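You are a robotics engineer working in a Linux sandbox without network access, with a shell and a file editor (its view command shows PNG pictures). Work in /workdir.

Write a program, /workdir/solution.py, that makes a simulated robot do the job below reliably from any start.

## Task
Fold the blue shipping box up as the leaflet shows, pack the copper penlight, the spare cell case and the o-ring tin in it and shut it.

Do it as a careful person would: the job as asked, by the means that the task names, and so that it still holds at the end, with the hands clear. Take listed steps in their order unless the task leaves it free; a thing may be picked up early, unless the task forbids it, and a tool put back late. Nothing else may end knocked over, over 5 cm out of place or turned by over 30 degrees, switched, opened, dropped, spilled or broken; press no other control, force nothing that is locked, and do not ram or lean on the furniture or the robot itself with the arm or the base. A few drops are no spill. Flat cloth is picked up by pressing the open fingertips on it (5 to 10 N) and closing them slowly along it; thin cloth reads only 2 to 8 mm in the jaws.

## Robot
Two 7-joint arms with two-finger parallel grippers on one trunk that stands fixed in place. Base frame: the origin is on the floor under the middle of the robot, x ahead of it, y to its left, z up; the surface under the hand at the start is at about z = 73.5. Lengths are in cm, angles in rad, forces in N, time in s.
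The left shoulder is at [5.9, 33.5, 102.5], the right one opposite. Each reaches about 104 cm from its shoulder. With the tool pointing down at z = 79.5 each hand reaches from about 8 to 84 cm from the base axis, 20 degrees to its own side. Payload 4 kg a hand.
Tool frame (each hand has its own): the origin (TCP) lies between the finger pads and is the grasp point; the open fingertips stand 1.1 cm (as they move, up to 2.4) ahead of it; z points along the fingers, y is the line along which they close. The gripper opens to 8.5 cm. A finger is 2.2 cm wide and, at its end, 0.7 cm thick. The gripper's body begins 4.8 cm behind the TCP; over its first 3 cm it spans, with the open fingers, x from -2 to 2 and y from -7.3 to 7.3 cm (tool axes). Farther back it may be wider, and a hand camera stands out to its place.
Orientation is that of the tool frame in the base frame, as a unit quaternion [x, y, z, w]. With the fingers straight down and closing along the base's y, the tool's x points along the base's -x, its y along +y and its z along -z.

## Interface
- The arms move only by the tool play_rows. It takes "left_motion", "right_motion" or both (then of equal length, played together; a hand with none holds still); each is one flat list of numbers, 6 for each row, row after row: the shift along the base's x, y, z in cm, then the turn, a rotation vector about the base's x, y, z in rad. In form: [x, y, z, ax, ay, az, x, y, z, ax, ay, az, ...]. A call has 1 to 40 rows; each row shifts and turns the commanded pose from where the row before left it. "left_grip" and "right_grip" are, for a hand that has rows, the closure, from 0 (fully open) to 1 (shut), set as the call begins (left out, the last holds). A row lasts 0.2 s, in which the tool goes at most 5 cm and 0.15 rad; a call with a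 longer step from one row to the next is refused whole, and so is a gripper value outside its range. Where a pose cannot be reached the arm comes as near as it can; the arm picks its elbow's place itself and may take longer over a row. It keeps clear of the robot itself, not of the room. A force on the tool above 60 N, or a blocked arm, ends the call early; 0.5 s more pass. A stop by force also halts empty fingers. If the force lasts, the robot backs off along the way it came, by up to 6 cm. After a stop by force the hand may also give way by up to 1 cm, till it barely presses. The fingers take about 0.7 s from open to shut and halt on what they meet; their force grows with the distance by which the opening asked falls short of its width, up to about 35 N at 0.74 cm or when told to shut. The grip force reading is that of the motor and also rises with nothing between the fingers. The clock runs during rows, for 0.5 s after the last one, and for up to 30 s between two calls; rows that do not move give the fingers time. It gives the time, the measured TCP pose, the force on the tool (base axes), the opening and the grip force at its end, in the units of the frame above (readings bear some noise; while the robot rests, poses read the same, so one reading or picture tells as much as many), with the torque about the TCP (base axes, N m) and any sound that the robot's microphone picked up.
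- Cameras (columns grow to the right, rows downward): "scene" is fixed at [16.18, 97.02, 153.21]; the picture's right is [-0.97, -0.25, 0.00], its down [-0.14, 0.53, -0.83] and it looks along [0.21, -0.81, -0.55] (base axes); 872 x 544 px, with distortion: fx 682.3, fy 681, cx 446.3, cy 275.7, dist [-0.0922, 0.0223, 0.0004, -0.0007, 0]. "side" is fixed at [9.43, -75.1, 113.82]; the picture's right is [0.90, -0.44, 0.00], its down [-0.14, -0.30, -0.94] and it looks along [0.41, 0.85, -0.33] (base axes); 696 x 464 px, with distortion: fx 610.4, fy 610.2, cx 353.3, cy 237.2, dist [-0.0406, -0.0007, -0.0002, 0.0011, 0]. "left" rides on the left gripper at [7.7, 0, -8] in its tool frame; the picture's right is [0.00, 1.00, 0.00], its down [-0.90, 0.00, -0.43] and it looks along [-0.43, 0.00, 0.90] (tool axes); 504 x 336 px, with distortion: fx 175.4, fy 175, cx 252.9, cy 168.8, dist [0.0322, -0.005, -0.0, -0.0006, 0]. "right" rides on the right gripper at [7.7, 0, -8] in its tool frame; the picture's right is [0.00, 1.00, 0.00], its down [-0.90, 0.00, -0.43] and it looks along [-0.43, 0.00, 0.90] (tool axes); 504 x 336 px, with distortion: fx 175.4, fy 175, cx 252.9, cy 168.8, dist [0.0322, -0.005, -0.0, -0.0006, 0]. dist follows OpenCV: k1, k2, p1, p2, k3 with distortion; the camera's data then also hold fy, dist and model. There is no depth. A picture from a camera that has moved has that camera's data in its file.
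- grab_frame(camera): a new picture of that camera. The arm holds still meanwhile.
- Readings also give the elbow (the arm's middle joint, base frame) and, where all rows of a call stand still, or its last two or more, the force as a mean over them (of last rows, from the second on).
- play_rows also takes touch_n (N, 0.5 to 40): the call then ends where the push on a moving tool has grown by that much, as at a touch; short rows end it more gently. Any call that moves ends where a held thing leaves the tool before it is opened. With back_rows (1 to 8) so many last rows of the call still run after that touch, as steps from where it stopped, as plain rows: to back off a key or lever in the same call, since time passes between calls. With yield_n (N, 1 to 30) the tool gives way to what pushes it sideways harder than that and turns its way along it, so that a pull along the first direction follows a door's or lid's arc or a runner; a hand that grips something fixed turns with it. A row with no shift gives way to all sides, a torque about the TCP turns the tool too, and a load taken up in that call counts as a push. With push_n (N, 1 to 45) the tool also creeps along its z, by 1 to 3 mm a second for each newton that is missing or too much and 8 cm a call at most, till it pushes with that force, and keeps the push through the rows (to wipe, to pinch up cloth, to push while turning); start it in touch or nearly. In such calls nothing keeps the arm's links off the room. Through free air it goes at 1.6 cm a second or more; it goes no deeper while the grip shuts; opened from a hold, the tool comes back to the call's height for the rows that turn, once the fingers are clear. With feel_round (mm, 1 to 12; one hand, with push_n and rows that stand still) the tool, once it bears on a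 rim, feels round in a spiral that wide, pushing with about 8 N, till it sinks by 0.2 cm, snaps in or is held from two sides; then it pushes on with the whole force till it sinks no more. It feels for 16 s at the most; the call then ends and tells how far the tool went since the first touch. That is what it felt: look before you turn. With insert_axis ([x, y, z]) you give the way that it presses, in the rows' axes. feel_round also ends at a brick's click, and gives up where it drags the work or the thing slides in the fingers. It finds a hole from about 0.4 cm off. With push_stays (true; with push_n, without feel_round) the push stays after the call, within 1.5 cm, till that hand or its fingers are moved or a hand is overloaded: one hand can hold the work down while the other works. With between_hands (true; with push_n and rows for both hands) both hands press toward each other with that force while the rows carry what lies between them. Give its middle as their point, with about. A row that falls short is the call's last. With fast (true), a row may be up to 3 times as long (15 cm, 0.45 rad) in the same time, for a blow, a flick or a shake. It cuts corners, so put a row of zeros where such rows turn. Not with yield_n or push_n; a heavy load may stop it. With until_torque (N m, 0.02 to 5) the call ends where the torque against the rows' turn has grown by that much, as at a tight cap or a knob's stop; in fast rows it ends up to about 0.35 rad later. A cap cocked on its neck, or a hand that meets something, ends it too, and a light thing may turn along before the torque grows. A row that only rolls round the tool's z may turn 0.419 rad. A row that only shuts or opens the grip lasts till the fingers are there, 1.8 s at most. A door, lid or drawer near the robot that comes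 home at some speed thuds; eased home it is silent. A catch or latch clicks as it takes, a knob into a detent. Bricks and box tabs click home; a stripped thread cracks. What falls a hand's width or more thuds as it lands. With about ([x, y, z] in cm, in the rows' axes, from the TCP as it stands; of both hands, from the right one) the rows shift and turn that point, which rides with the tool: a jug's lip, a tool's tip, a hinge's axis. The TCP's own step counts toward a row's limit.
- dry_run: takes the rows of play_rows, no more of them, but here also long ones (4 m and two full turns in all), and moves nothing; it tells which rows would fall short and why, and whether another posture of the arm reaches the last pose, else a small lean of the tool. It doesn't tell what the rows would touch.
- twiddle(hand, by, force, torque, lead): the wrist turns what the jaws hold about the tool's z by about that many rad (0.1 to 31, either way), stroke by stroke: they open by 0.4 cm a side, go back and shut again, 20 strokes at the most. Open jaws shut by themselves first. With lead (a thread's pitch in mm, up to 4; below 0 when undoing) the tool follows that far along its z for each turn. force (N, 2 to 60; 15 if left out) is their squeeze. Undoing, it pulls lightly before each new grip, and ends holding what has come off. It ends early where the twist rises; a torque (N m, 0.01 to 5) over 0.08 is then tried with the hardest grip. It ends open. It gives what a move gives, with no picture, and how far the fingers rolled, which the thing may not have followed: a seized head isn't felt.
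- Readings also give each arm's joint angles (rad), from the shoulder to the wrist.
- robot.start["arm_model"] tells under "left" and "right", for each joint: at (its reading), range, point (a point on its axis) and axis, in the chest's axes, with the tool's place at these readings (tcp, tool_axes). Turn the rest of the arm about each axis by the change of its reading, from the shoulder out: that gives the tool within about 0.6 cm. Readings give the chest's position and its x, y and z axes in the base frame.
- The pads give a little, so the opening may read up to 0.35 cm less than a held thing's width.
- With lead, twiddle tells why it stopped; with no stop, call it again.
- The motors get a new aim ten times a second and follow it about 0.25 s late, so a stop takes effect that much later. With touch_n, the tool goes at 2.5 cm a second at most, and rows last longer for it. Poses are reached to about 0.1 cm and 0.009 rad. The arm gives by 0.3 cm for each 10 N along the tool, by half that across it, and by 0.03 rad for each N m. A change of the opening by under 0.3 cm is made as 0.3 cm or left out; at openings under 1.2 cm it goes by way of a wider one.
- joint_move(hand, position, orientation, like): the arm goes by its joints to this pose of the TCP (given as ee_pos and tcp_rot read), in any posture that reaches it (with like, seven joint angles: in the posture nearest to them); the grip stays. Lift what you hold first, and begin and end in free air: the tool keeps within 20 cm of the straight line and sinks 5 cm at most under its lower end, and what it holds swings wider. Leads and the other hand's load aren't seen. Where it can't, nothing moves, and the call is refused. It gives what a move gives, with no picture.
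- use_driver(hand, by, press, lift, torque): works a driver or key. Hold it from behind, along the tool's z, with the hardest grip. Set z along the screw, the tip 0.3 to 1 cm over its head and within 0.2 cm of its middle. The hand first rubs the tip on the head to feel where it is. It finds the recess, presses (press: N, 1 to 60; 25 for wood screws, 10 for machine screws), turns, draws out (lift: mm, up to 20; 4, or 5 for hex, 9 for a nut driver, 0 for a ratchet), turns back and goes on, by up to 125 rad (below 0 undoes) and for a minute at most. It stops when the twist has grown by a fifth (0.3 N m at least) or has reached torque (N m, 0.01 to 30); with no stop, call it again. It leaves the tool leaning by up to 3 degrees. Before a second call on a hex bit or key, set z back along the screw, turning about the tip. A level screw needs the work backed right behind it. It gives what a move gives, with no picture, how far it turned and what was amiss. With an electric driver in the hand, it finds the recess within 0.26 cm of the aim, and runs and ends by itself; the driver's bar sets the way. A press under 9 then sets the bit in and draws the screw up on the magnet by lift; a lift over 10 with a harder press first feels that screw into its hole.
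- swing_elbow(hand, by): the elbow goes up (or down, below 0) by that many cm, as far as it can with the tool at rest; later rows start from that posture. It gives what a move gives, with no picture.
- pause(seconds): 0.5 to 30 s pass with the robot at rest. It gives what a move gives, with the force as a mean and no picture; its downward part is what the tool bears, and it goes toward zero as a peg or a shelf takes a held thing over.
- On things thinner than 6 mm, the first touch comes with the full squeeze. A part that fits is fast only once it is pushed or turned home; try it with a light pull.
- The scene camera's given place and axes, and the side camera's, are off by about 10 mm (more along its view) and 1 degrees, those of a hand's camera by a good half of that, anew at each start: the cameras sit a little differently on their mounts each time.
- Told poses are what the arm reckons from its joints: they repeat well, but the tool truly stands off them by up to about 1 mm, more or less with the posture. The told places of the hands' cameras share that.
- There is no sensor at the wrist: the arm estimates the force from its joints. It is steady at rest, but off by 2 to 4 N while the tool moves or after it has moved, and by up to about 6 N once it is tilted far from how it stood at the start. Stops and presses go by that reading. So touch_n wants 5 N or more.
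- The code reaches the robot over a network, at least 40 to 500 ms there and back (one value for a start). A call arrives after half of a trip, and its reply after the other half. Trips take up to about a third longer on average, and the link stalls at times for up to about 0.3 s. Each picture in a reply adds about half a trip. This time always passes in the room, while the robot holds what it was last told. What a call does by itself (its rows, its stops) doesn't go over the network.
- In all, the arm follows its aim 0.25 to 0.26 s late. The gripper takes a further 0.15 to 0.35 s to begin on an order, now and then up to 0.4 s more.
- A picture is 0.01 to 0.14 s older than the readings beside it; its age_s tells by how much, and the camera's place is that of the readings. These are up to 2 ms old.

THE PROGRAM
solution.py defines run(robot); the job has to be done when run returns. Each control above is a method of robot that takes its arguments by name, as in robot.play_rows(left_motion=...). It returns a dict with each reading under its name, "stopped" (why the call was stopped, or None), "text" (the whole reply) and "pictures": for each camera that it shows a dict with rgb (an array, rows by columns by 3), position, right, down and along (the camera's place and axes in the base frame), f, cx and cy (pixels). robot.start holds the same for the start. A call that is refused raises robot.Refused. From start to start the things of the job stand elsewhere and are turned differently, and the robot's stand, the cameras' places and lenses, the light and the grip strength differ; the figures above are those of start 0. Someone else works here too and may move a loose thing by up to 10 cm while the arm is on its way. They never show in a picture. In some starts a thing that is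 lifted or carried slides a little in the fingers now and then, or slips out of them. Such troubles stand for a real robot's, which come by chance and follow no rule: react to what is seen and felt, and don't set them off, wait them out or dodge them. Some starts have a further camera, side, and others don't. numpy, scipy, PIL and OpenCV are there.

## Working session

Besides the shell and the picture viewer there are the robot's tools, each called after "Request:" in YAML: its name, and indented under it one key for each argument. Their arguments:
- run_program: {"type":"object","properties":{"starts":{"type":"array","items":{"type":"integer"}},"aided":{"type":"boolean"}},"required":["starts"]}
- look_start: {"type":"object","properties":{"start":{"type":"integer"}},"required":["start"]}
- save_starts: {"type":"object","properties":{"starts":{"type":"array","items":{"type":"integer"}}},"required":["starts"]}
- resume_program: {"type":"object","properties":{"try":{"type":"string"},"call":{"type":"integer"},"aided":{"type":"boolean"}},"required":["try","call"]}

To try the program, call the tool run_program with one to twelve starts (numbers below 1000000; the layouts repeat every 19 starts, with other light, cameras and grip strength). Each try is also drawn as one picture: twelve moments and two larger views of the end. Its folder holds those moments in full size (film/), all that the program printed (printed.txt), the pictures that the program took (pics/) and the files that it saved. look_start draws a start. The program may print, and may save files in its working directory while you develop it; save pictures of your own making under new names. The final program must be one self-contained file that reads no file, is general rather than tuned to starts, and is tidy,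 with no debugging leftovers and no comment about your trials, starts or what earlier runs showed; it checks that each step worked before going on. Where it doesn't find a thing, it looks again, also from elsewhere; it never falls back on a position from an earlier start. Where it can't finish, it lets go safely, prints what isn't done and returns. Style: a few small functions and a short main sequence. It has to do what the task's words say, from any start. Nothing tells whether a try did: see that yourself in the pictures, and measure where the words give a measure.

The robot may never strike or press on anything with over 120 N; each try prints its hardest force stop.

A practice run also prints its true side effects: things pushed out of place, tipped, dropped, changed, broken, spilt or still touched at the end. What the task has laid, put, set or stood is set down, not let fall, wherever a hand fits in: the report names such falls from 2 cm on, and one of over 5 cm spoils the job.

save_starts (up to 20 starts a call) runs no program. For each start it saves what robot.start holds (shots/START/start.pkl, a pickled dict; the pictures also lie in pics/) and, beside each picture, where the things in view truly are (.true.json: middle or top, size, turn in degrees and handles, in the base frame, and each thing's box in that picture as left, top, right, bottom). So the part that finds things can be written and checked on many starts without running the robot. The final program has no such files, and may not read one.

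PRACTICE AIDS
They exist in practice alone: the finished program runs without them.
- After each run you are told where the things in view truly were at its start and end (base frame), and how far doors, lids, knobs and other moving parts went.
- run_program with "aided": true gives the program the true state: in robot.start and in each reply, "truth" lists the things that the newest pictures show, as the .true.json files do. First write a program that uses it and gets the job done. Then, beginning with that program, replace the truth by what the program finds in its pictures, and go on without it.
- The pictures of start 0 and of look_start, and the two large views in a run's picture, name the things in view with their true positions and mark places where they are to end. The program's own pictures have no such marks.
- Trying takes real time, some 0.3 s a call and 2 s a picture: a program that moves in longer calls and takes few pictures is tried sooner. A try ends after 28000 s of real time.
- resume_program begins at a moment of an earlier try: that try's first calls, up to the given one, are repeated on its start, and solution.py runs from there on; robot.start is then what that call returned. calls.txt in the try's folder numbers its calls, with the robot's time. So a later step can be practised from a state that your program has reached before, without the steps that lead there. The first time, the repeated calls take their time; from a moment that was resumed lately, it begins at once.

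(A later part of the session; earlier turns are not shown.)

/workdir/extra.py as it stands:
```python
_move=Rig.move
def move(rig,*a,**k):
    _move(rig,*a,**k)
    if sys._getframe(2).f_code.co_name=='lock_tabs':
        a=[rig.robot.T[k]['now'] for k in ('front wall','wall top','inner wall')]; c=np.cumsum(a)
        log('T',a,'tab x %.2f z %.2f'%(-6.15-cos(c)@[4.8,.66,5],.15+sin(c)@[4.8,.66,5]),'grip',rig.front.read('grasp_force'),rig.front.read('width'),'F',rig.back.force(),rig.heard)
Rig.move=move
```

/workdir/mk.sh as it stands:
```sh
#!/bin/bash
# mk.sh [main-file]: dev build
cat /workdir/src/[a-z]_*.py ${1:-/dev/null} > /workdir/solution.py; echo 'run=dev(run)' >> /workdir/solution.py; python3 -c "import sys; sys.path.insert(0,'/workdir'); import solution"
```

```bash
cd /workdir; sed -n 130,235p runs/069_start101/calls.txt | cut -c1-130; ls runs/069_start101/pics | tr '\n' ' '; cat res.py; cat src/z_dev.py
```

```text
130 329.6 s joint_move
131 332.2 s play_rows
132 332.2 s grab_frame
133 334.1 s play_rows
134 335.7 s play_rows
135 337.4 s play_rows
136 340.0 s play_rows
137 346.9 s play_rows
138 349.4 s play_rows
139 353.3 s play_rows
140 353.4 s grab_frame
141 353.6 s grab_frame
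142 368.7 s joint_move
143 370.6 s play_rows
144 370.7 s grab_frame
145 372.6 s play_rows
146 374.2 s play_rows
147 375.7 s play_rows
148 377.2 s play_rows
149 379.8 s play_rows
150 381.7 s play_rows
151 386.8 s play_rows
152 389.4 s play_rows
153 390.8 s play_rows
154 391.9 s play_rows
155 393.9 s play_rows
156 395.4 s play_rows
157 396.7 s play_rows
158 397.4 s play_rows
159 398.7 s play_rows
160 400.0 s play_rows
161 401.1 s play_rows
162 402.9 s play_rows
163 405.4 s play_rows
164 409.0 s play_rows
165 410.1 s play_rows
166 412.5 s play_rows
167 415.0 s play_rows
168 418.0 s play_rows
169 420.5 s play_rows
170 422.7 s play_rows
171 426.0 s play_rows
172 428.6 s play_rows
173 430.7 s play_rows
174 434.5 s play_rows
175 437.1 s play_rows
176 439.2 s play_rows
177 442.1 s play_rows
178 443.6 s play_rows
179 445.8 s play_rows
180 448.0 s play_rows
181 448.1 s grab_frame
182 448.3 s grab_frame
183 454.4 s joint_move
184 457.5 s play_rows
185 457.6 s grab_frame
186 459.5 s play_rows
187 461.0 s play_rows
188 462.4 s play_rows
189 463.9 s play_rows
190 467.2 s play_rows
191 469.3 s play_rows
192 473.7 s play_rows
193 476.3 s play_rows
194 477.7 s play_rows
195 478.6 s play_rows
196 480.6 s play_rows
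197 482.2 s play_rows
198 484.7 s play_rows
199 485.9 s play_rows
200 487.0 s play_rows
201 488.8 s play_rows
202 491.3 s play_rows
203 494.9 s play_rows
204 497.2 s play_rows
205 499.4 s play_rows
206 502.3 s play_rows
207 504.9 s play_rows
208 507.9 s play_rows
209 510.6 s play_rows
210 512.6 s play_rows
211 514.1 s play_rows
212 515.7 s play_rows
213 517.2 s play_rows
214 518.4 s play_rows
215 523.2 s joint_move
216 524.7 s play_rows
217 524.8 s grab_frame
218 526.2 s play_rows
219 527.8 s play_rows
220 535.5 s play_rows
221 536.9 s play_rows
222 538.4 s play_rows
223 538.5 s grab_frame
224 538.6 s grab_frame
225 542.6 s play_rows
226 542.6 s grab_frame
227 544.5 s play_rows
228 546.2 s play_rows
229 547.9 s play_rows
230 550.5 s play_rows
231 555.4 s play_rows
232 557.2 s play_rows
233 561.1 s play_rows
234 561.1 s grab_frame
235 561.3 s grab_frame
000_left.json 000_left.png 000_right.json 000_right.png 000_scene.json 000_scene.png 000_side.json 000_side.png 003_left.json 003_left.png 004_right.json 004_right.png 010_left.json 010_left.png 011_right.json 011_right.png 018_left.json 018_left.png 019_right.json 019_right.png 024_left.json 024_left.png 038_left.json 038_left.png 041_right.json 041_right.png 055_right.json 055_right.png 063_left.json 063_left.png 075_left.json 075_left.png 076_right.json 076_right.png 083_left.json 083_left.png 091_left.json 091_left.png 092_right.json 092_right.png 097_right.json 097_right.png 109_left.json 109_left.png 110_right.json 110_right.png 116_left.json 116_left.png 123_left.json 123_left.png 124_right.json 124_right.png 128_left.json 128_left.png 135_left.json 135_left.png 136_right.json 136_right.png 141_right.json 141_right.png 148_left.json 148_left.png 149_right.json 149_right.png 153_right.json 153_right.png 159_left.json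 159_left.png 160_right.json 160_right.png 164_left.json 164_left.png 173_left.json 173_left.png 174_right.json 174_right.png 178_left.json 178_left.png 218_left.json 218_left.png 219_right.json 219_right.png 223_left.json 223_left.png 257_right.json 257_right.png 264_left.json 264_left.png 265_right.json 265_right.png 267_right.json 267_right.png 275_left.json 275_left.png 276_right.json 276_right.png 280_right.json 280_right.png 288_left.json 288_left.png 289_right.json 289_right.png 293_right.json 293_right.png 301_left.json 301_left.png 302_right.json 302_right.png 304_right.json 304_right.png 318_left.json 318_left.png 319_right.json 319_right.png 324_left.json 324_left.png 331_left.json 331_left.png 336_left.json 336_left.png 339_left.json 339_left.png 340_right.json 340_right.png 344_right.json 344_right.png 356_right.json 356_right.png 361_right.json 361_right.png 364_left.json 364_left.png 365_right.json 365_right.png 370_right.json 370_right.png 381_right.json 381_right.png 386_right.json 386_right.png 390_left.json 390_left.png 391_right.json 391_right.png 396_right.json 396_right.png 415_left.json 415_left.png 416_right.json 416_right.png # res.py rundir step [stop] [tries]: build solution.py resuming at that step
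import sys,pickle,zlib,base64,os
t=open(f'/workdir/runs/{sys.argv[1]}/state{sys.argv[2]}.txt').read(); S=pickle.loads(zlib.decompress(base64.b64decode(t)))
extra=open('/workdir/extra.py').read() if len(sys.argv)>5 else ''
open('/workdir/m.py','w').write(f'RESUME="{t}"\nSTOP={sys.argv[3] if len(sys.argv)>3 else 99}\nTRIES[0]={sys.argv[4] if len(sys.argv)>4 else 9}\n'+extra)
os.system('/workdir/mk.sh /workdir/m.py'); print('resume',sys.argv[1],'call',S['n'])


# ================= DEV LAYER
import pickle, traceback, sys
np.set_printoptions(precision=2,suppress=True,linewidth=200)
def log(*a):
    with open('log.txt','a') as f: f.write(' '.join(map(str,a))+'\n')
def fmt(v,n=2): return ','.join(f'{x:.{n}f}' for x in v)
class Spy:
    def __init__(s,robot): s.r=robot; s.start=robot.start; s.Refused=robot.Refused; s.n=0; s.T={}; s.shown={}; s.hard={}; s.rig=None; s.shots=[]; s.upd(robot.start)
    def upd(s,o):
        s.fresh={t['name'].replace('blue shipping box','').strip() or 'box':t for t in o.get('truth',[])}; s.T.update(s.fresh)
    def names(s):
        m=getattr(s.rig,'mirror',1); N={'front wall':'front','wall top':'top','inner wall':'inner','back wall':'back','lid':'lid','lid flap':'flap'}
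        for w,k in (('left',m),('right',-m)): N.update({f'{w} side':('side',k),f'{w} front ear':('ear',k,-1),f'{w} back ear':('ear',k,1),f'{w} lid wing':('wing',k)})
        return N
    def state(s):
        out=[]; b=s.fresh.get('box'); g=s.rig
        if b and hasattr(g,'pose'):
            d=g.to_work(np.array(b['centre'])); dy=g.mirror*wrap(b['yaw']+90-g.pose[2])
            now=np.r_[d[:2],dy/5,b['tilt']/5]
            if np.abs(now-s.shown.get('box',9)).max()>.14: out.append(f"box {fmt(d[:2],1)} {dy:.0f}"+(f" tilt{b['tilt']}" if b['tilt'] else '')); s.shown['box']=now
        for k,v in s.names().items():
            if k in s.fresh and abs(s.fresh[k]['now']-s.shown.get(k,0))>1.9: out.append(f"{short(v)}={s.fresh[k]['now']:.0f}"); s.shown[k]=s.fresh[k]['now']
        return '| '+' '.join(out)
    def __getattr__(s,name):
        def call(**kw):
            o=getattr(s.r,name)(**kw); s.n+=1; s.upd(o); g=s.rig
            st=[f for f in traceback.extract_stack() if f.name not in('call','play','move','approach','look','<listcomp>','<lambda>','pause','place_arm','hover')][-1]
            t=f'[{s.n}] {o.get("time",0):.0f}s {st.name}'
            if name=='grab_frame':
                t+=' look '+kw['camera'][0]
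                if hasattr(g,'pose'):
                    s.shots.append(dict(n=s.n,cam=kw['camera'],truth=dict(s.T),fresh=list(s.fresh),pose=g.pose,mirror=g.mirror,angles=dict(g.angles),mounts={a.name:a.mount.copy() for a in g.arms},widths=[a.width for a in g.arms],stack=[f.name for f in traceback.extract_stack()][-7:]))
                    pickle.dump(s.shots,open('shots.pkl','wb'))
            else:
                old=g.reply; g.reply=o
                for a in g.arms:
                    if a.name+'_motion' in kw or kw.get('hand')==a.name:
                        p,R=a.measured(); pw,Rw=a.to_base(a.at); loc=Rw.inv().apply(g.to_base(a.at[:3])-pw); loc[2]=tip(a.read('width'))
                        t+=f" {'b' if a is g.back else 'f'}:{fmt(g.to_work(p+R.apply(loc)))} F {fmt(a.force(),0)} w{a.read('width'):.1f} e{a.elbow_out():.0f}"
                        j=a.read('joint angles')
                        if ALLJ[0] or (np.abs(j)>[2.85,2,2.85,2.35,2.85,1.9,2.85]).any() or j[3]<.4: t+=' J '+fmt(j)
                    elif np.abs(a.force()).max()>6: t+=f' (oth {fmt(a.force(),0)})'
                g.reply=old
            for key in o:
                if not key.startswith(('left_','right_','chest','left joints','right joints','stopped in','stops so')) and (not key.startswith('hardest') or o[key]!=s.hard.get(key) and not s.hard.update({key:o[key]})) and key not in('text','time','truth','pictures') and o[key]: t+=f' !! {key}: {o[key]}'
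            log(t,s.state())
            return o
        return call
_init=Rig.__init__
def _new(self,robot): robot.rig=self; _init(self,robot)
Rig.__init__=_new
def short(v):
    if isinstance(v,str): return {'front':'FW','top':'TOP','inner':'IW','back':'BW','lid':'LID','flap':'FLAP'}[v]
    return ('n' if v[1]>0 else 'f')+{'side':'S','wing':'W','ear':'E'}[v[0]]+('' if len(v)<3 else 'b' if v[2]>0 else 'f')
def dev(main):
    def wrapped(robot):
        try: main(Spy(robot))
        except SystemError as e: log("END",e)
        except Exception: log(traceback.format_exc()[-900:])
    return wrapped
_fit=fit_outline
def fit_outline(*a):
    v,q=_fit(*a); log('   fit',fmt(v[:3]),fmt(v[3:],2 if len(a[0])>2 else 0),f'met {q:.2f}'); return v,q
_find=find_thing
def find_thing(views,thing,**a):
    p=_find(views,thing,**a); t=SPY[0].T.get(thing.name,{})
    if sys._getframe(1).f_code.co_name!='observe' or p is not None and np.hypot(*(p-SPY[0].rig.places[thing])[:2])>1: log('   find',thing.name,None if p is None else fmt(p),'true',t.get('centre'),t.get('yaw',0)+90,t.get('tilt'))
    return p
_locate=locate
def locate(rig,views,folds):
    ok=_locate(rig,views,folds); names=list(rig.angles); s=rig.robot; N={v:k for k,v in s.names().items()}; b=s.T.get('box')
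    if b: log('   err',fmt(rig.to_work(np.array(b['centre']))[:2]),f"{wrap(b['yaw']+90-rig.pose[2]):.1f}",*[f"{short(n)} {rig.angles[n]:.0f}/{s.T.get(N[n],{}).get('now',-1):.0f}" for n in names if n in folds or abs(rig.angles[n]-s.T.get(N[n],{}).get('now',rig.angles[n]))>8])
    else: log('   angles',fmt(rig.pose),*[f"{short(n)} {rig.angles[n]:.0f}" for n in names[-2:]])
    return ok
SPY=[]; ALLJ=[0]
def print(*a): log('PRINT',*a)
def dev(main):
    def wrapped(robot):
        SPY[:]=[Spy(robot)]
        try: main(SPY[0])
        except SystemError as e: log("END",e)
        except Exception: log(traceback.format_exc()[-900:])
    return wrapped
import zlib,base64
OMIT=[]; STEP=[0]; RESUME=None; STOP=99; TRIES=[9]
_attempt=attempt; _survey=survey; _inspect=inspect
def survey(rig):
    if RESUME is None: return _survey(rig)
    S=pickle.loads(zlib.decompress(base64.b64decode(RESUME)))
    rig.angles,rig.free,rig.heard=S['angles'],S['free'],S['heard']; rig.places=dict(zip(THINGS,S['places']))
    for a,m,w in zip(rig.arms,S['mounts'],S['widths']): a.mount[:]=m; a.width=w
    rig.angles={k:(v if v<110 else 75) for k,v in rig.angles.items()}
    rig.set_frame(S['pose'],S['mirror']); rig.skip=S['step']; rig.robot.n=S['n']
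def attempt(rig,what,step,*a,**k):
    STEP[0]={'pack the copper penlight':13,'pack the spare cell case':14,'pack the o-ring tin':15,'shut the lid':16}.get(what,STEP[0]+1)
    if STEP[0]<getattr(rig,'skip',0) or STEP[0] in OMIT: return
    rig.skip=0
    if STEP[0]>STOP: raise SystemError('stop')
    log(f'== step {STEP[0]} call {rig.robot.n}',what)
    S=dict(step=STEP[0],n=rig.robot.n,angles=rig.angles,free=rig.free,heard=rig.heard,places=[rig.places[t] for t in THINGS],mounts=[a.mount for a in rig.arms],widths=[a.width for a in rig.arms],pose=rig.pose,mirror=rig.mirror)
    open(f'state{STEP[0]}.txt','w').write(base64.b64encode(zlib.compress(pickle.dumps(S))).decode())
    n=[0]
    def counted():
        n[0]+=1
        if n[0]>TRIES[0]: raise SystemError('no more tries')
        step()
    return _attempt(rig,what,counted,*a,**k)
```

```bash
cd /workdir && cat mont.py | head -20; python3 - <<'E'
from PIL import Image
d='runs/069_start101/pics/'
fs=['173_left','178_left','218_left','223_left']
W=Image.new('RGB',(1400,1000))
for i,f in enumerate(fs):
    im=Image.open(d+f+'.png').crop((112,20,392,220)).resize((700,500),Image.LANCZOS)
    W.paste(im,((i%2)*700,(i//2)*500))
W.save('v1.png')
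E
```

```text
import sys
from PIL import Image
# usage: mont.py out cols scale rot files...
out,cols,sc,rot=sys.argv[1],int(sys.argv[2]),float(sys.argv[3]),int(sys.argv[4])
ims=[Image.open(f).convert('RGB') for f in sys.argv[5:]]
ims=[m.rotate(rot,expand=True).resize((int(m.width*sc),int(m.height*sc)),Image.LANCZOS) for m in ims]
w=max(m.width for m in ims);h=max(m.height for m in ims)
W=Image.new('RGB',(w*cols,h*((len(ims)+cols-1)//cols)))
for i,m in enumerate(ims): W.paste(m,(i%cols*w,i//cols*h))
W.save(out)
```

View /workdir/v1.png

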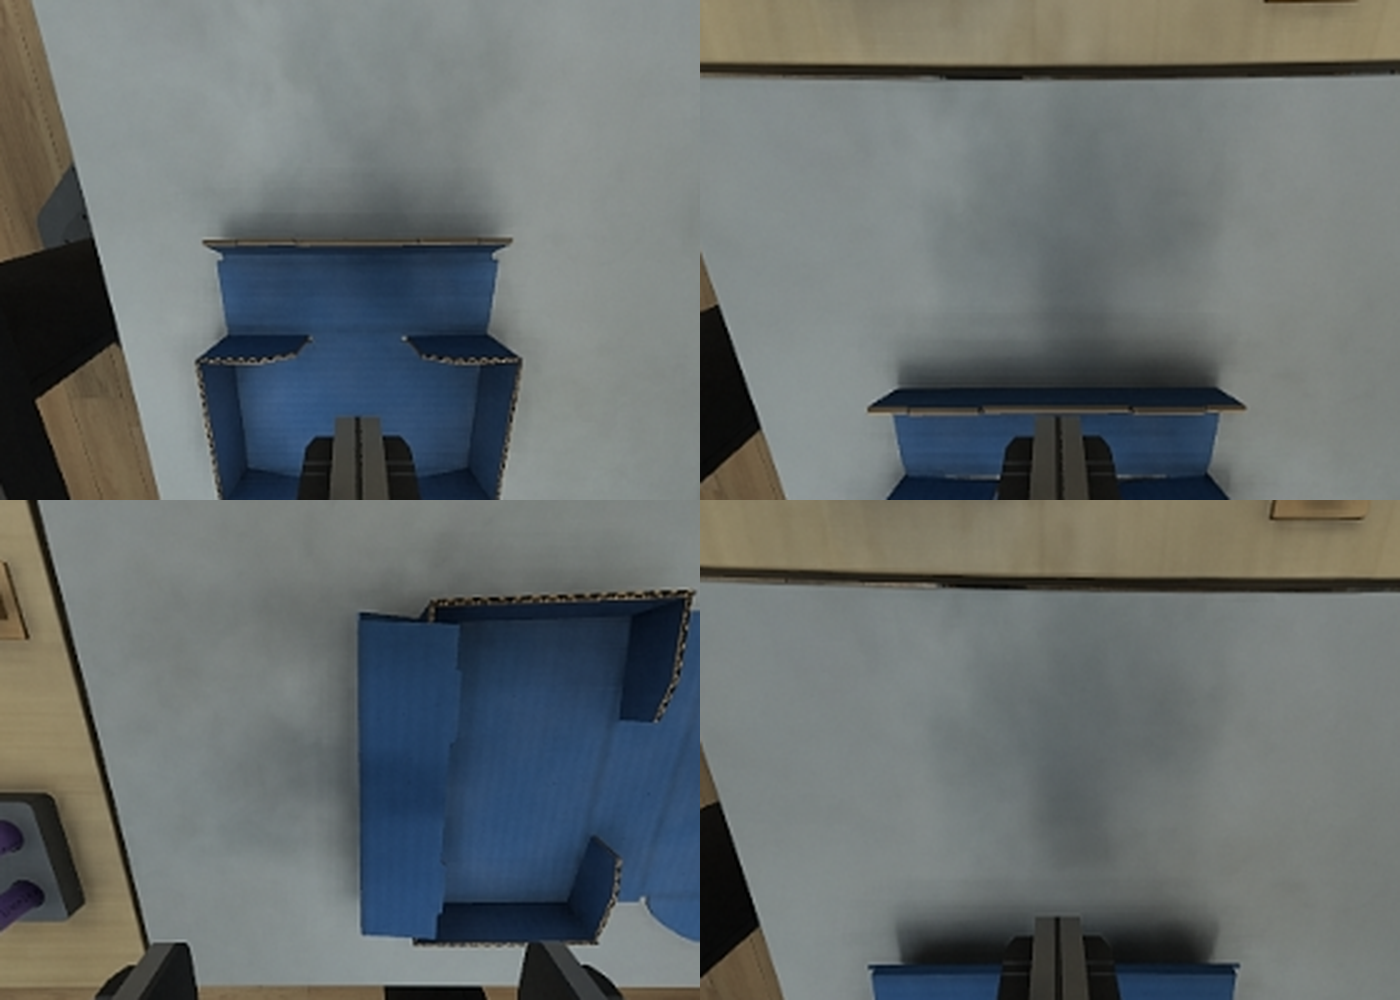

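```bash
cd /workdir && printf 'TRIES[0]=3\nSTOP=8\n' > m.py && ./mk.sh m.py
```

```text
(no output)
```

Request:
run_program:
  starts: [101,103]
  aided: true

```text
start 101: the program ran to its end; ended at 470 s after 192 calls; force stops 0; side effects: none; picture: runs/070_start101/film.png
truly, at the start (base frame, cm): blue shipping box middle [50.8, 3.2, 73.6], turned -123.0 degrees; copper penlight middle [56.7, 22.5, 74.5], turned 31.0 degrees; blue shipping box inside top [51.0, 3.1, 73.8], turned -123.0 degrees; spare cell case middle [55.0, -21.2, 74.4], turned 101.0 degrees; o-ring tin middle [69.7, -28.1, 74.4], turned 164.0 degrees; blue shipping box right back ear middle [51.7, -11.1, 73.6], turned to 0.0 degrees (shut 90.0, open 0.0); blue shipping box right lid wing middle [59.3, -14.7, 73.6], turned to 0.0 degrees (shut 90.0, open 0.0); blue shipping box wall top middle [41.3, 9.4, 73.6], turned to -0.0 degrees (shut 90.0, open 0.0); blue shipping box front wall middle [43.6, 7.9, 73.6], turned to -0.0 degrees (shut 90.0, open 0.0); blue shipping box inner wall middle [39.1, 10.8, 73.6], turned to -0.0 degrees (shut 90.0, open 0.0); blue shipping box right side middle [44.5, -6.5, 73.6], turned to 0.0 degrees (shut 90.0, open 0.0); blue shipping box left front ear middle [49.7, 17.7, 73.6], turned to -0.0 degrees (shut 90.0, open 0.0); ribbed parts rest middle [50.0, -36.5, 74.1], turned -90.0 degrees; burnt board middle [60.5, -36.5, 74.9], turned -90.0 degrees; blue shipping box left side middle [57.1, 12.9, 73.6], turned to 0.0 degrees (shut 90.0, open 0.0); blue shipping box back wall middle [58.0, -1.4, 73.6], turned to -0.0 degrees (shut 90.0, open 0.0)
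truly, at the end (base frame, cm): blue shipping box middle [45.3, 8.9, 73.7], turned -180.0 degrees; copper penlight middle [69.2, 21.4, 74.5], turned 17.0 degrees; blue shipping box inside top [45.3, 8.7, 73.8], turned -180.0 degrees; spare cell case middle [61.7, -24.7, 74.4], turned 131.0 degrees; o-ring tin middle [69.7, -28.1, 74.4], turned 164.0 degrees; blue shipping box wall top middle [45.3, 14.7, 78.5], turned to 88.8 degrees (shut 90.0, open 0.0); blue shipping box inner wall middle [45.3, 14.3, 76.1], turned to 90.3 degrees (shut 90.0, open 0.0); blue shipping box front wall middle [45.3, 15.0, 76.1], turned to 89.4 degrees (shut 90.0, open 0.0); blue shipping box left front ear middle [51.5, 14.7, 76.1], turned to 89.6 degrees (shut 90.0, open 0.0); blue shipping box right front ear middle [39.0, 14.7, 76.1], turned to 89.6 degrees (shut 90.0, open 0.0); blue shipping box lid flap middle [45.4, -15.4, 73.7], turned to 0.1 degrees (shut 90.0, open 0.0); blue shipping box left side middle [54.5, 8.9, 76.1], turned to 89.3 degrees (shut 90.0, open 0.0); blue shipping box right side middle [36.1, 8.8, 76.1], turned to 89.3 degrees (shut 90.0, open 0.0); blue shipping box lid middle [45.3, -7.8, 73.7], turned to -0.0 degrees (shut 90.0, open 0.0); blue shipping box left back ear middle [51.8, 2.8, 76.1], turned to 84.9 degrees (shut 90.0, open 0.0); blue shipping box right back ear middle [38.8, 2.8, 76.1], turned to 85.1 degrees (shut 90.0, open 0.0)
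truly, parts that move: blue shipping box right back ear turns from 90 (shut) to 0 (open) degrees: 0 at the start, -21.1 to 157.3 on the way, 85.1 at the end; blue shipping box right lid wing turns from 90 (shut) to 0 (open) degrees: 0 at the start, 0 to 0.1 on the way, 0.1 at the end; blue shipping box wall top turns from 90 (shut) to 0 (open) degrees: -0 at the start, -0 to 90.2 on the way, 88.8 at the end; blue shipping box front wall turns from 90 (shut) to 0 (open) degrees: -0 at the start, -0 to 92.2 on the way, 89.4 at the end; blue shipping box inner wall turns from 90 (shut) to 0 (open) degrees: -0 at the start, -0 to 131.6 on the way, 90.3 at the end; blue shipping box right side turns from 90 (shut) to 0 (open) degrees: 0 at the start, 0 to 143.6 on the way, 89.3 at the end; blue shipping box left front ear turns from 90 (shut) to 0 (open) degrees: -0 at the start, -14.6 to 158.5 on the way, 89.6 at the end; blue shipping box left side turns from 90 (shut) to 0 (open) degrees: 0 at the start, 0 to 141.5 on the way, 89.3 at the end

start 103: the program ran to its end; ended at 537 s after 195 calls; force stops 0; side effects: none; picture: runs/070_start103/film.png
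truly, at the start (base frame, cm): blue shipping box middle [36.0, 1.2, 73.6], turned -93.0 degrees; copper penlight middle [51.9, 26.6, 74.5], turned -28.0 degrees; blue shipping box inside top [36.2, 1.1, 73.8], turned -93.0 degrees; spare cell case middle [53.7, -16.6, 74.4], turned 51.0 degrees; o-ring tin middle [25.7, -17.3, 74.4], turned -113.0 degrees; yellow fuse middle [45.5, 39.5, 75.6], turned -90.0 degrees; blue shipping box left back ear middle [45.1, 12.3, 73.6], turned to 0.0 degrees (shut 90.0, open 0.0); burnt board middle [50.5, -31.5, 74.9], turned -90.0 degrees; blue shipping box left lid wing middle [53.4, 10.8, 73.6], turned to 0.0 degrees (shut 90.0, open 0.0); fuse stand middle [45.5, 39.5, 74.2], turned -90.0 degrees; blue shipping box left side middle [36.6, 12.7, 73.6], turned to 0.0 degrees (shut 90.0, open 0.0); lamp thumb nut middle [41.5, -45.0, 82.3], turned -90.0 degrees; blue shipping box right lid wing middle [52.4, -10.1, 73.6], turned to 0.0 degrees (shut 90.0, open 0.0); ribbed parts rest middle [40.0, -31.5, 74.1], turned -90.0 degrees; blue shipping box right back ear middle [44.0, -10.8, 73.6], turned to 0.0 degrees (shut 90.0, open 0.0); pack cell middle [32.6, 40.8, 77.1], turned -90.0 degrees
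truly, at the end (base frame, cm): blue shipping box middle [39.4, 13.5, 73.6], turned -179.0 degrees; copper penlight middle [55.7, 27.6, 74.5], turned 31.0 degrees; blue shipping box inside top [39.4, 13.3, 73.8], turned -179.0 degrees; spare cell case middle [57.8, -20.0, 74.4], turned 156.0 degrees; o-ring tin middle [25.7, -17.3, 74.4], turned -113.0 degrees; blue shipping box wall top middle [39.3, 19.4, 78.5], turned to 90.0 degrees (shut 90.0, open 0.0); blue shipping box inner wall middle [39.3, 19.0, 76.1], turned to 89.1 degrees (shut 90.0, open 0.0); blue shipping box front wall middle [39.3, 19.7, 76.1], turned to 89.4 degrees (shut 90.0, open 0.0); blue shipping box left front ear middle [45.5, 19.4, 76.0], turned to 89.6 degrees (shut 90.0, open 0.0); blue shipping box right front ear middle [33.1, 19.3, 76.0], turned to 89.6 degrees (shut 90.0, open 0.0); blue shipping box left side middle [48.5, 13.6, 76.1], turned to 90.3 degrees (shut 90.0, open 0.0); blue shipping box lid flap middle [39.7, -10.7, 73.7], turned to 0.0 degrees (shut 90.0, open 0.0); blue shipping box right side middle [30.2, 13.4, 76.1], turned to 90.1 degrees (shut 90.0, open 0.0); blue shipping box left back ear middle [45.9, 7.6, 76.0], turned to 86.2 degrees (shut 90.0, open 0.0); blue shipping box lid middle [39.6, -3.1, 73.7], turned to -0.0 degrees (shut 90.0, open 0.0); blue shipping box right back ear middle [33.0, 7.5, 76.0], turned to 87.1 degrees (shut 90.0, open 0.0)
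truly, parts that move: blue shipping box left back ear turns from 90 (shut) to 0 (open) degrees: 0 at the start, -23.9 to 157.6 on the way, 86.2 at the end; blue shipping box left lid wing turns from 90 (shut) to 0 (open) degrees: 0 at the start, 0 to 0.1 on the way, 0.1 at the end; blue shipping box left side turns from 90 (shut) to 0 (open) degrees: 0 at the start, 0 to 144.7 on the way, 90.3 at the end; blue shipping box right lid wing turns from 90 (shut) to 0 (open) degrees: 0 at the start, 0 to 0.1 on the way, 0.1 at the end; blue shipping box right back ear turns from 90 (shut) to 0 (open) degrees: 0 at the start, -17 to 159.2 on the way, 87.1 at the end; blue shipping box left front ear turns from 90 (shut) to 0 (open) degrees: -0 at the start, -23.9 to 158.4 on the way, 89.6 at the end; blue shipping box back wall turns from 90 (shut) to 0 (open) degrees: -0 at the start, -1.2 to 1.1 on the way, -0 at the end; blue shipping box front wall turns from 90 (shut) to 0 (open) degrees: -0 at the start, -0 to 91.7 on the way, 89.4 at the end
```

```bash
cd /workdir; for s in 101 103; do echo "--- $s"; sed -n '/== step 8/,$p' runs/070_start$s/log.txt | cut -c1-170 | head -60; done
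```

```text
--- 101
== step 8 call 141 lock the front wall
[142] 365s begin b:19.88,-0.14,20.02 F -0,-1,-1 w0.0 e11 | 
[143] 368s begin f:-15.16,-0.02,12.04 F -0,2,1 w0.0 e11 b:4.36,0.95,11.92 F -1,-0,-0 w0.0 e11 | 
[144] 0s observe look l | 
[145] 370s begin f:-15.13,0.02,0.57 F -1,0,0 w0.0 e11 b:4.32,1.04,1.57 F 0,-1,-1 w0.0 e5 | 
[146] 372s begin b:4.28,1.04,0.22 F 7,2,33 w0.0 e2 | 
[147] 373s raise_front_wall f:-12.11,-0.03,0.24 F -2,2,1 w0.0 e10 (oth 7,2,33) | TOP=4 IW=86
[148] 375s lift_edge f:-11.80,0.01,-0.03 F -23,3,7 w0.0 e10 (oth 7,2,33) | IW=92
[149] 377s lift_edge f:-8.48,-0.01,3.68 F -5,0,2 w0.0 e11 (oth 9,2,34) | FW=65 TOP=2 IW=71
[150] 379s raise_front_wall f:-15.24,0.05,9.95 F 0,2,-1 w0.0 e11 (oth 8,2,33) | FW=37
[151] 384s raise_front_wall f:-12.12,-2.52,2.00 F -2,1,-2 w1.5 e38 (oth 8,2,34) | 
[152] 386s raise_front_wall f:-7.42,-2.58,4.02 F -3,-1,-1 w1.6 e37 (oth 7,2,33) | FW=91 fEf=91 nEf=91
[153] 388s raise_front_wall f:-7.28,-2.53,3.84 F -6,0,-2 w3.2 e37 (oth 7,2,34) | fEf=101 nEf=104
[154] 389s raise_front_wall f:-6.91,-2.48,3.96 F -3,-1,-0 w4.3 e37 (oth 7,2,34) | FW=82 IW=78 fEf=88 nEf=88
[155] 391s raise_front_wall f:-6.65,-2.51,2.61 F -1,0,2 w4.4 e37 (oth 7,2,33) | TOP=6 IW=96
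[156] 394s raise_front_wall f:-6.41,-2.53,1.69 F -0,-0,3 w4.0 e37 (oth 6,2,34) | FW=86 TOP=8 IW=113 fS=85 nS=85
[157] 394s raise_front_wall f:-6.36,-2.56,1.63 F 0,-1,4 w3.1 e36 (oth 7,2,33) | FW=90 IW=128
[158] 397s raise_front_wall f:-6.25,-2.53,2.02 F -0,-1,-0 w2.5 e31 !! stopped: stopped in row 3 (left hand): the held thing left the tool; the commanded pose is now the m
[159] 398s raise_front_wall f:-6.29,-2.55,2.01 F 2,-3,2 w2.5 e31 b:4.29,1.01,0.21 F 7,4,34 w0.0 e2 | 
[160] 399s raise_front_wall f:-6.22,-2.59,2.24 F 1,0,4 w2.0 e25 (oth 6,3,34) | TOP=26 nEf=90
[161] 402s lock_tabs f:-5.73,-2.61,1.87 F -1,1,8 w1.4 e20 (oth 6,3,34) | TOP=46 IW=124
[162] 404s lock_tabs (oth -1,-0,7) b:-5.58,3.90,6.35 F 2,-1,-0 w0.0 e7 | 
[163] 408s lock_tabs b:-5.65,3.92,5.21 F 2,0,3 w0.0 e7 !! stopped: stopped in row 14 (left hand): the held thing left the tool; the commanded pose is now the measured one
[164] 409s lock_tabs f:-6.24,-2.70,1.34 F -7,-1,0 w1.4 e20 b:-5.66,3.75,4.58 F 7,3,27 w0.0 e7 | box -0.7,0.1 2 tilt1 TOP=71 IW=105
[165] 411s lock_tabs f:-6.29,-2.69,1.35 F -7,-0,0 w1.2 e20 (oth 7,2,26) | box -0.7,0.1 2 IW=108
[166] 414s lock_tabs f:-6.31,-2.69,1.35 F -2,1,-0 w1.2 e20 (oth 7,2,26) | box -0.7,0.1 2 tilt1
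[167] 417s lock_tabs b:-5.94,3.70,4.61 F 6,2,30 w0.0 e7 | box -0.7,0.1 2 tilt4
[168] 419s lock_tabs f:-6.35,-2.68,1.34 F -4,2,-0 w1.2 e20 (oth 8,4,31) | box -0.7,0.1 2 tilt1
[169] 421s lock_tabs f:-6.35,-2.68,1.33 F -4,2,-1 w1.2 e20 (oth 8,4,31) | box -0.7,0.1 3 tilt1
[170] 425s lock_tabs b:-5.88,3.73,4.57 F 7,3,32 w0.0 e7 | box -0.7,0.1 3 tilt3
[171] 427s lock_tabs f:-6.30,-2.71,1.34 F -3,-0,-0 w1.3 e20 (oth 9,3,33) | box -0.7,0.1 3 tilt1
[172] 429s lock_tabs f:-6.41,-2.64,1.34 F -5,2,1 w1.4 e20 (oth 5,3,32) | box -0.7,0.1 3 tilt3
[173] 432s lock_tabs b:-5.78,3.72,4.49 F 1,-1,-0 w0.0 e7 !! stopped: stopped in row 11 (left hand): the held thing left the tool; the commanded pose is now the measured o
[174] 434s lock_tabs f:-6.37,-2.72,1.27 F -9,-3,-3 w1.3 e20 b:-5.85,3.70,4.44 F 9,3,32 w0.0 e7 | box -0.8,0.2 3 tilt1
[175] 437s lock_tabs f:-6.47,-2.71,1.25 F -11,-4,0 w1.1 e20 (oth 9,3,32) | box -0.8,0.2 3
[176] 439s lock_tabs f:-6.36,-2.68,1.24 F -9,-2,-3 w1.3 e20 (oth 7,3,32) | box -0.8,0.2 3 tilt1 TOP=83
[177] 442s lock_tabs b:17.95,4.01,11.99 F -1,-0,-1 w0.0 e12 | box -0.2,0.4 3 tilt1
[178] 444s lock_tabs f:-5.82,-2.49,1.45 F -2,1,1 w1.0 e20 | box 0.0,0.1 0 tilt1
[179] 445s lock_tabs f:-10.88,-2.44,1.42 F 0,-0,1 w1.0 e20 | box -5.1,0.1 0 tilt1
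[180] 447s let_go f:-5.85,-2.47,1.49 F 1,1,2 w8.0 e20 | box 0.1,0.1 0 TOP=79
[181] 448s let_go f:-5.86,-2.49,12.00 F -1,0,-0 w8.0 e19 | 
[182] 450s begin f:-5.84,-2.49,20.00 F 1,2,1 w0.0 e18 | 
[183] 454s begin f:-5.81,-2.47,20.06 F 1,1,1 w0.0 e9 | 
[184] 456s begin f:-5.78,0.03,11.91 F 0,1,2 w0.0 e10 b:22.98,3.98,11.99 F -1,-0,-1 w0.0 e12 | 
[185] 0s observe look r | 
[186] 457s begin f:-5.80,0.02,6.31 F -1,1,1 w0.0 e10 b:22.99,3.97,12.00 F -1,-0,-1 w0.0 e12 | 
[187] 459s begin f:-5.65,-0.03,5.06 F -6,2,31 w0.0 e10 | TOP=85 IW=95
[188] 467s seat_tabs f:-5.61,-0.03,5.01 F -6,4,44 w0.0 e10 | TOP=90 IW=90
[189] 468s seat_tabs f:-5.72,0.45,11.24 F 0,1,-0 w0.0 e10 | 
[190] 470s stand_back f:-5.17,-0.03,20.05 F -1,2,0 w0.0 e9 b:24.89,0.04,20.00 F -0,1,-1 w0.0 e11 | 
[191] 0s observe look l | 
[192] 0s observe look r | 
   fit 45.33,8.71,270.17 92,92,87,87,90,90 met 0.97
   err -0.19,0.03 -0.2 FW 90/89
END stop
--- 103
== step 8 call 154 lock the front wall
[155] 450s begin b:19.86,0.29,19.99 F -0,-0,1 w0.0 e10 | box 0.1,-0.1 -0
[156] 452s begin f:-15.10,0.00,11.94 F 1,-0,0 w0.0 e6 b:4.43,1.05,11.95 F 1,-0,0 w0.0 e8 | 
[157] 0s observe look l | 
[158] 455s begin f:-15.13,0.05,0.55 F 2,1,-1 w0.0 e6 b:4.34,1.03,1.50 F 0,1,1 w0.0 e1 | 
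[159] 456s begin b:4.27,0.96,0.20 F 6,2,32 w0.0 e-2 | 
[160] 458s raise_front_wall f:-12.04,0.04,0.22 F -1,0,0 w0.0 e6 (oth 6,2,32) | IW=85
[161] 460s lift_edge f:-11.63,-0.04,-0.04 F -23,-1,4 w0.0 e6 (oth 6,2,33) | TOP=5 IW=92
[162] 463s lift_edge f:-8.39,0.02,3.68 F -2,0,-1 w0.0 e7 (oth 8,3,33) | box 0.3,-0.1 -0 FW=63 TOP=2 IW=70
[163] 465s raise_front_wall f:-15.14,-0.04,10.05 F 3,-1,0 w0.0 e7 (oth 8,2,32) | FW=36
[164] 470s raise_front_wall f:-12.01,-2.49,2.01 F -1,-1,1 w1.5 e37 (oth 7,3,32) | 
[165] 472s raise_front_wall f:-7.28,-2.59,3.97 F -4,-0,1 w1.5 e37 (oth 7,2,33) | FW=90 fEf=90
[166] 474s raise_front_wall f:-7.25,-2.53,3.96 F -4,-0,-0 w3.2 e37 (oth 8,2,33) | FW=92 fEf=99 nEf=99
[167] 475s raise_front_wall f:-6.90,-2.54,4.00 F -1,-2,0 w4.5 e37 (oth 7,2,33) | FW=78 IW=81 fEf=87 nEf=88
[168] 477s raise_front_wall f:-6.63,-2.58,2.63 F -1,-2,4 w4.5 e37 (oth 7,2,32) | TOP=6 IW=99
[169] 480s raise_front_wall f:-6.44,-2.60,1.72 F 0,-1,4 w4.0 e37 !! stopped: stopped in row 5 (left hand): the held thing left the tool; the commanded pose is now the mea
[170] 481s raise_front_wall f:-6.45,-2.55,1.58 F 1,-1,5 w4.0 e37 b:4.41,0.99,0.20 F 9,4,37 w0.0 e-1 | TOP=8 fEf=89
[171] 482s raise_front_wall f:-6.12,-2.63,1.90 F 6,-2,14 w3.5 e35 (oth 8,3,36) | FW=82 IW=122
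[172] 484s raise_front_wall f:-5.98,-2.71,2.56 F 7,-1,17 w3.2 e29 (oth 8,3,36) | TOP=3 IW=127
[173] 486s raise_front_wall f:-6.09,-2.58,2.24 F -1,-1,-0 w1.9 e22 !! stopped: stopped in row 3 (left hand): the held thing left the tool; the commanded pose is now the m
[174] 487s raise_front_wall f:-6.14,-2.61,2.23 F 3,-2,3 w1.9 e22 b:4.29,1.01,0.20 F 9,5,34 w0.0 e-2 | 
[175] 489s lock_tabs f:-5.63,-2.64,2.12 F -2,1,13 w1.4 e16 (oth 9,4,34) | TOP=39 IW=129 fS=90 nS=90
[176] 492s lock_tabs (oth -2,0,9) b:-5.60,3.99,6.39 F -0,0,1 w0.0 e6 | TOP=44 IW=126
[177] 495s lock_tabs b:-5.78,3.86,5.08 F 8,3,32 w0.0 e6 | box -0.0,-0.1 -1 tilt4 TOP=71 IW=107
[178] 498s lock_tabs f:-6.01,-2.68,1.57 F -4,-1,0 w1.0 e16 (oth 10,3,32) | box -0.1,-0.1 -0 tilt2 TOP=77 IW=103
[179] 501s lock_tabs f:-6.12,-2.69,1.59 F -2,-0,-2 w1.2 e16 (oth 4,3,29) !! heard: click, click | box -0.2,-0.1 -0 tilt4 TOP=80 IW=100
[180] 505s lock_tabs b:18.04,3.89,12.02 F -1,0,0 w0.0 e11 | box -0.1,0.0 -0
[181] 507s lock_tabs f:-6.04,-2.73,1.56 F 0,0,-1 w1.0 e16 | 
[182] 509s lock_tabs f:-10.78,-2.58,1.57 F 3,-3,2 w1.0 e15 | box -4.9,0.2 -0
[183] 510s let_go f:-5.76,-2.52,1.56 F 2,-2,-0 w8.0 e15 | box 0.1,0.2 -0 TOP=77
[184] 512s let_go f:-5.86,-2.56,12.01 F 0,-2,0 w8.0 e15 | 
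[185] 514s begin f:-5.82,-2.52,19.91 F 1,-0,-2 w0.0 e14 | 
[186] 519s begin f:-5.76,-2.47,19.97 F 2,-0,-1 w0.0 e5 | 
[187] 521s begin f:-5.84,-0.04,12.03 F 1,0,-0 w0.0 e5 b:22.98,3.99,11.97 F -1,-1,0 w0.0 e11 | 
[188] 0s observe look r | 
[189] 523s begin f:-5.88,-0.01,6.44 F 2,-1,-0 w0.0 e5 b:22.98,3.99,11.97 F -1,-1,0 w0.0 e11 | 
[190] 525s begin f:-5.66,-0.03,5.01 F -2,-1,34 w0.0 e5 | TOP=88 IW=93
[191] 533s seat_tabs f:-5.61,-0.05,4.98 F -3,0,44 w0.0 e5 | TOP=91 IW=89
[192] 534s seat_tabs f:-5.71,0.50,11.59 F 1,-0,-2 w0.0 e5 | 
[193] 536s stand_back f:-5.14,-0.26,20.01 F 1,1,-1 w0.0 e4 b:24.90,0.24,20.07 F -0,1,-0 w0.0 e10 | 
[194] 0s observe look l | 
[195] 0s observe look r | 
   fit 39.42,13.43,270.75 93,92,88,87,91,91 met 0.96
   err -0.07,0.01 0.3 FW 90/89
END stop
```

```bash
cd /workdir && grep -E "^\[(158|163|173|176|177)\]" runs/070_start101/log.txt | sed 's/the held thing.*measured one//' | cut -c1-220; grep -n "box " runs/070_start101/log.txt | sed -n '1,200p' | grep -E "\[1[2-4][0-9]\]" | cut -c1-200 | tail -3; for d in runs/05[89]_* runs/06[0-8]_*; do [ -f $d/log.txt ] && { echo "$d: $(grep -E "lock_tabs|raise_front_wall" $d/log.txt | grep -oE "b:-[56]\.[0-9]+,[0-9.]+,[345]\.[0-9]+ F [-0-9,]+.*" | sed 's/!! stopped.*measured one/STOP/; s/ w0.0 e[-0-9]*//; s/!! heard: //' | tr '\n' ';' | cut -c1-260)"; }; done
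```

```text
[158] 397s raise_front_wall f:-6.25,-2.53,2.02 F -0,-1,-0 w2.5 e31 !! stopped: stopped in row 3 (left hand):  | TOP=14 IW=131 fS=87 fEf=90 nS=87
[163] 408s lock_tabs b:-5.65,3.92,5.21 F 2,0,3 w0.0 e7 !! stopped: stopped in row 14 (left hand):  | box -0.4,-0.0 0 TOP=65 IW=110
[173] 432s lock_tabs b:-5.78,3.72,4.49 F 1,-1,-0 w0.0 e7 !! stopped: stopped in row 11 (left hand):  !! heard: click, click | box -0.8,0.2 3 TOP=81 IW=98
[176] 439s lock_tabs f:-6.36,-2.68,1.24 F -9,-2,-3 w1.3 e20 (oth 7,3,32) | box -0.8,0.2 3 tilt1 TOP=83
[177] 442s lock_tabs b:17.95,4.01,11.99 F -1,-0,-1 w0.0 e12 | box -0.2,0.4 3 tilt1
146:[120] 304s begin b:19.86,-0.11,19.98 F -1,-2,-1 w0.0 e9 | box -0.1,0.0 -0
runs/058_start44: b:-5.59,3.99,5.29 F 5,2,22 | box -0.0,-0.1 -1 tilt1 TOP=56 IW=122;b:-5.56,3.93,4.99 F 9,4,28 | box -0.1,-0.1 0 tilt2 TOP=74 IW=106;b:-5.58,3.89,4.88 F 9,3,37 click, click | TOP=82 IW=98;
runs/058_start46: b:-5.62,4.04,5.21 F 5,4,21 | box -0.0,-0.1 -0 tilt1 TOP=60 IW=119;b:-5.56,4.02,4.94 F 10,5,31 | box -0.1,-0.0 -0 tilt2 TOP=76 IW=104;b:-5.65,3.98,4.87 F 11,6,38 click, click | box -0.1,-0.0 -0 tilt3 TOP=81 IW=99;
runs/059_start38: b:-5.63,4.00,5.20 F 6,2,21 | box -0.2,-0.0 -0 tilt1 TOP=61 IW=119;b:-5.59,3.93,4.89 F 10,4,30 | box -0.2,-0.1 -0 tilt2 TOP=80 IW=101;b:-5.65,3.91,4.84 F 11,6,37 click, click | ;
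runs/059_start39: b:-5.54,3.93,5.19 F 6,3,22 (oth 0,-3,8) | box -0.0,-0.1 0 tilt2 TOP=64 IW=116;b:-5.53,3.91,4.93 F 8,4,33 click, click | box -0.0,-0.1 0 tilt3 TOP=80 IW=100;
runs/059_start49: 
runs/059_start60: b:-5.64,4.03,5.30 F 5,4,20 (oth -3,-2,8) | box -0.0,-0.1 -1 tilt1 TOP=60 IW=120;b:-5.62,3.97,5.01 F 10,5,28 | box -0.1,-0.1 -1 tilt3 TOP=75 IW=105;b:-5.69,3.95,4.94 F 11,6,35 click, click | box -0.1,-0.1 0 tilt3 TOP=80 IW=100;
runs/060_start40: b:-5.51,3.96,5.15 F 5,5,21 (oth -3,1,7) | box -0.1,-0.1 0 tilt1 TOP=66 IW=114;b:-5.56,3.93,4.94 F 9,8,32 click, click | box -0.1,-0.1 0 tilt2 TOP=81 IW=100;
runs/060_start42: b:-5.62,3.89,5.30 F 4,4,20 | box -0.2,-0.1 -0 tilt1 TOP=57 IW=121;b:-5.56,3.82,4.93 F 10,5,29 click, click | box -0.2,-0.1 -0 tilt2 TOP=82 IW=99;
runs/060_start43: b:-5.62,3.92,5.25 F 5,4,22 (oth -4,-1,10) | box -0.1,-0.1 -1 tilt1 TOP=60 IW=119;b:-5.54,3.88,4.91 F 11,6,31 (oth -5,-1,6) click, click | box -0.2,-0.1 -1 tilt2 TOP=80 IW=100;
runs/060_start68: b:-5.58,3.94,5.18 F 4,3,19 (oth -6,2,6) | box -0.2,0.0 -1 tilt1 TOP=50 IW=124;b:-5.61,3.92,4.87 F 8,5,28 (oth -8,1,5) click, click | box -0.3,0.0 -1 tilt2 TOP=80 IW=100;
runs/061_start47: b:-5.70,3.95,5.27 F 4,5,21 | box 0.1,-0.2 -0 tilt2 TOP=60 IW=120;b:-5.66,3.89,5.09 F 7,8,32 | box 0.1,-0.2 1 tilt2 TOP=77 IW=104;b:-5.71,3.91,5.04 F 9,8,41 click, click | box 0.1,-0.2 1 tilt3 TOP=81 IW=99;
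runs/061_start48: b:-5.57,3.99,5.26 F 6,6,23 | box -0.1,-0.2 -0 tilt1 TOP=61 IW=119;b:-5.49,3.95,4.92 F 9,7,32 click, click | TOP=81 IW=100;
runs/061_start50: b:-5.63,3.96,5.30 F 4,3,22 (oth -3,-0,7) | box -0.2,-0.1 -1 tilt1 TOP=58 IW=121;b:-5.63,3.88,5.02 F 8,5,30 | box -0.2,-0.1 -0 tilt2 TOP=75 IW=106;b:-5.63,3.86,4.91 F 9,5,36 click, click | TOP=81 IW=100;
runs/061_start51: b:-5.68,3.95,5.17 F 5,3,22 (oth -5,1,10) | box -0.0,-0.1 -1 tilt1 TOP=67 IW=113;b:-5.71,3.92,5.05 F 9,5,35 (oth -5,-2,7) click, click | box -0.0,-0.1 -1 tilt2 TOP=81 IW=100;
runs/061_start52: b:-5.58,3.95,5.23 F 4,6,24 | box -0.1,-0.0 -1 tilt1 TOP=66 IW=113;b:-5.55,3.91,4.92 F 9,6,36 click, click | box -0.2,-0.1 0 tilt2 TOP=81 IW=99;
runs/061_start53: b:-5.61,3.94,5.19 F 5,4,23 (oth -3,1,9) | box -0.1,-0.2 -0 tilt1 TOP=61 IW=119 nS=90 fS=90;b:-5.64,3.96,5.00 F 9,6,33 | box -0.1,-0.2 1 tilt2 TOP=78 IW=102;b:-5.63,3.91,4.94 F 10,7,39 click, click | TOP=81 IW=100;
runs/062_start47: b:-5.59,4.02,5.24 F 6,6,22 (oth -3,-1,7) | box -0.1,-0.1 -0 tilt1 TOP=63 IW=117;b:-5.52,3.95,4.92 F 9,7,32 click, click | box -0.1,-0.1 1 tilt2 TOP=81 IW=99;b:-5.57,3.93,4.88 F 10,7,39 | TOP=84 IW=97;b:-5.59,3.91,4.79 F 12,9,44 | TOP=91 IW=90;b:-5.36,3.73,4.34
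runs/063_start47: b:-5.65,3.96,5.19 F 7,5,22 (oth -4,-2,11) | box -0.2,-0.0 1 tilt1 TOP=65 IW=115;b:-5.63,3.92,4.96 F 10,9,32 (oth -4,-2,7) click, click | TOP=80 IW=100 nS=89 fS=89;b:-5.68,3.90,4.91 F 12,11,40 (oth -5,-3,7) | box -0.3,-0.2 1 tilt2 IW=98;b:-5.68,3.87,4.92 F 11,1
runs/064_start45: b:-5.80,3.84,5.28 F 4,3,26 | box -0.0,-0.0 0 tilt2 TOP=57 IW=120;b:-6.02,3.77,4.94 F 7,6,45 click, click | box -0.1,-0.1 0 tilt3 TOP=91 IW=90;b:-6.03,3.72,4.91 F 6,5,44 | box -0.2,-0.1 1 tilt2 TOP=94 IW=86;b:-6.05,3.71,4.90 F 6,5,44 | ;
runs/064_start54: b:-5.87,3.92,5.27 F 3,4,17 (oth -3,-2,9) | box -0.1,-0.1 -0 tilt1 TOP=59;b:-6.03,3.88,5.03 F 7,7,34 click, click | box -0.2,-0.1 -0 tilt2 TOP=80 IW=100;b:-6.07,3.85,5.02 F 6,7,33 | box -0.2,-0.1 1 tilt1;b:-6.08,3.85,5.05 F 6,6,33 | ;
runs/064_start55: b:-5.94,4.04,5.19 F 5,2,21 (oth -0,0,8) | box 0.2,-0.1 -1 tilt2 TOP=60 IW=119;b:-6.66,3.83,4.56 F -1,3,30 | box 0.2,-0.1 -1 TOP=64 IW=116;b:-6.65,3.82,4.54 F -1,3,29 | ;b:-6.64,3.82,4.53 F -1,3,29 | ;b:-6.66,3.84,4.49 F -0,4,34 | TOP=68 IW=112;b:-6.66,3.83,4.4
runs/064_start56: b:-5.78,3.92,5.27 F 5,3,22 (oth -3,1,9) | box -0.1,0.0 -1 tilt1 TOP=58 IW=120;b:-5.90,3.83,5.00 F 9,6,43 click, click | box -0.1,0.0 0 tilt2 TOP=86 IW=94;b:-5.94,3.79,4.97 F 8,5,42 | box -0.2,0.0 1 tilt1 TOP=89 IW=91;b:-5.97,3.79,4.97 F 8,4,41 | ;
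runs/065_start54: b:-5.59,3.93,5.26 F 4,4,18 (oth -4,-0,12) | box -0.1,-0.1 -0 tilt1 TOP=60 IW=120;b:-5.70,3.92,5.23 F 8,6,29 (oth -5,-1,10) | ;b:-5.76,3.91,5.22 F 10,7,36 (oth -5,-2,10) | box -0.2,-0.1 -0 tilt2;b:-5.79,3.89,5.22 F 10,8,41 (oth -6,-2,10) | ;b:-5.84,3.88,5.21 F 
runs/066_start54: b:-5.66,4.01,5.30 F 3,6,19 (oth -5,-1,11) | box -0.1,-0.2 -0 tilt1 TOP=58 IW=120;b:-5.71,3.97,5.20 F 7,9,29 (oth -6,-2,8) | box -0.1,-0.2 -0 tilt2 TOP=68 IW=112;
runs/067_start54: b:-5.67,3.89,4.97 F 10,7,27 | box -0.3,-0.1 -0 tilt2 TOP=70 IW=105;
runs/068_start47: b:-5.51,3.89,5.17 F 2,-0,4 STOP | box -0.4,-0.2 -0 TOP=63 IW=112;b:-5.59,3.86,4.56 F 10,4,27 f:-6.30,-2.69,1.53 F -7,-3,5 w1.3 e19 | box -0.7,0.0 3 TOP=71 IW=105;
```

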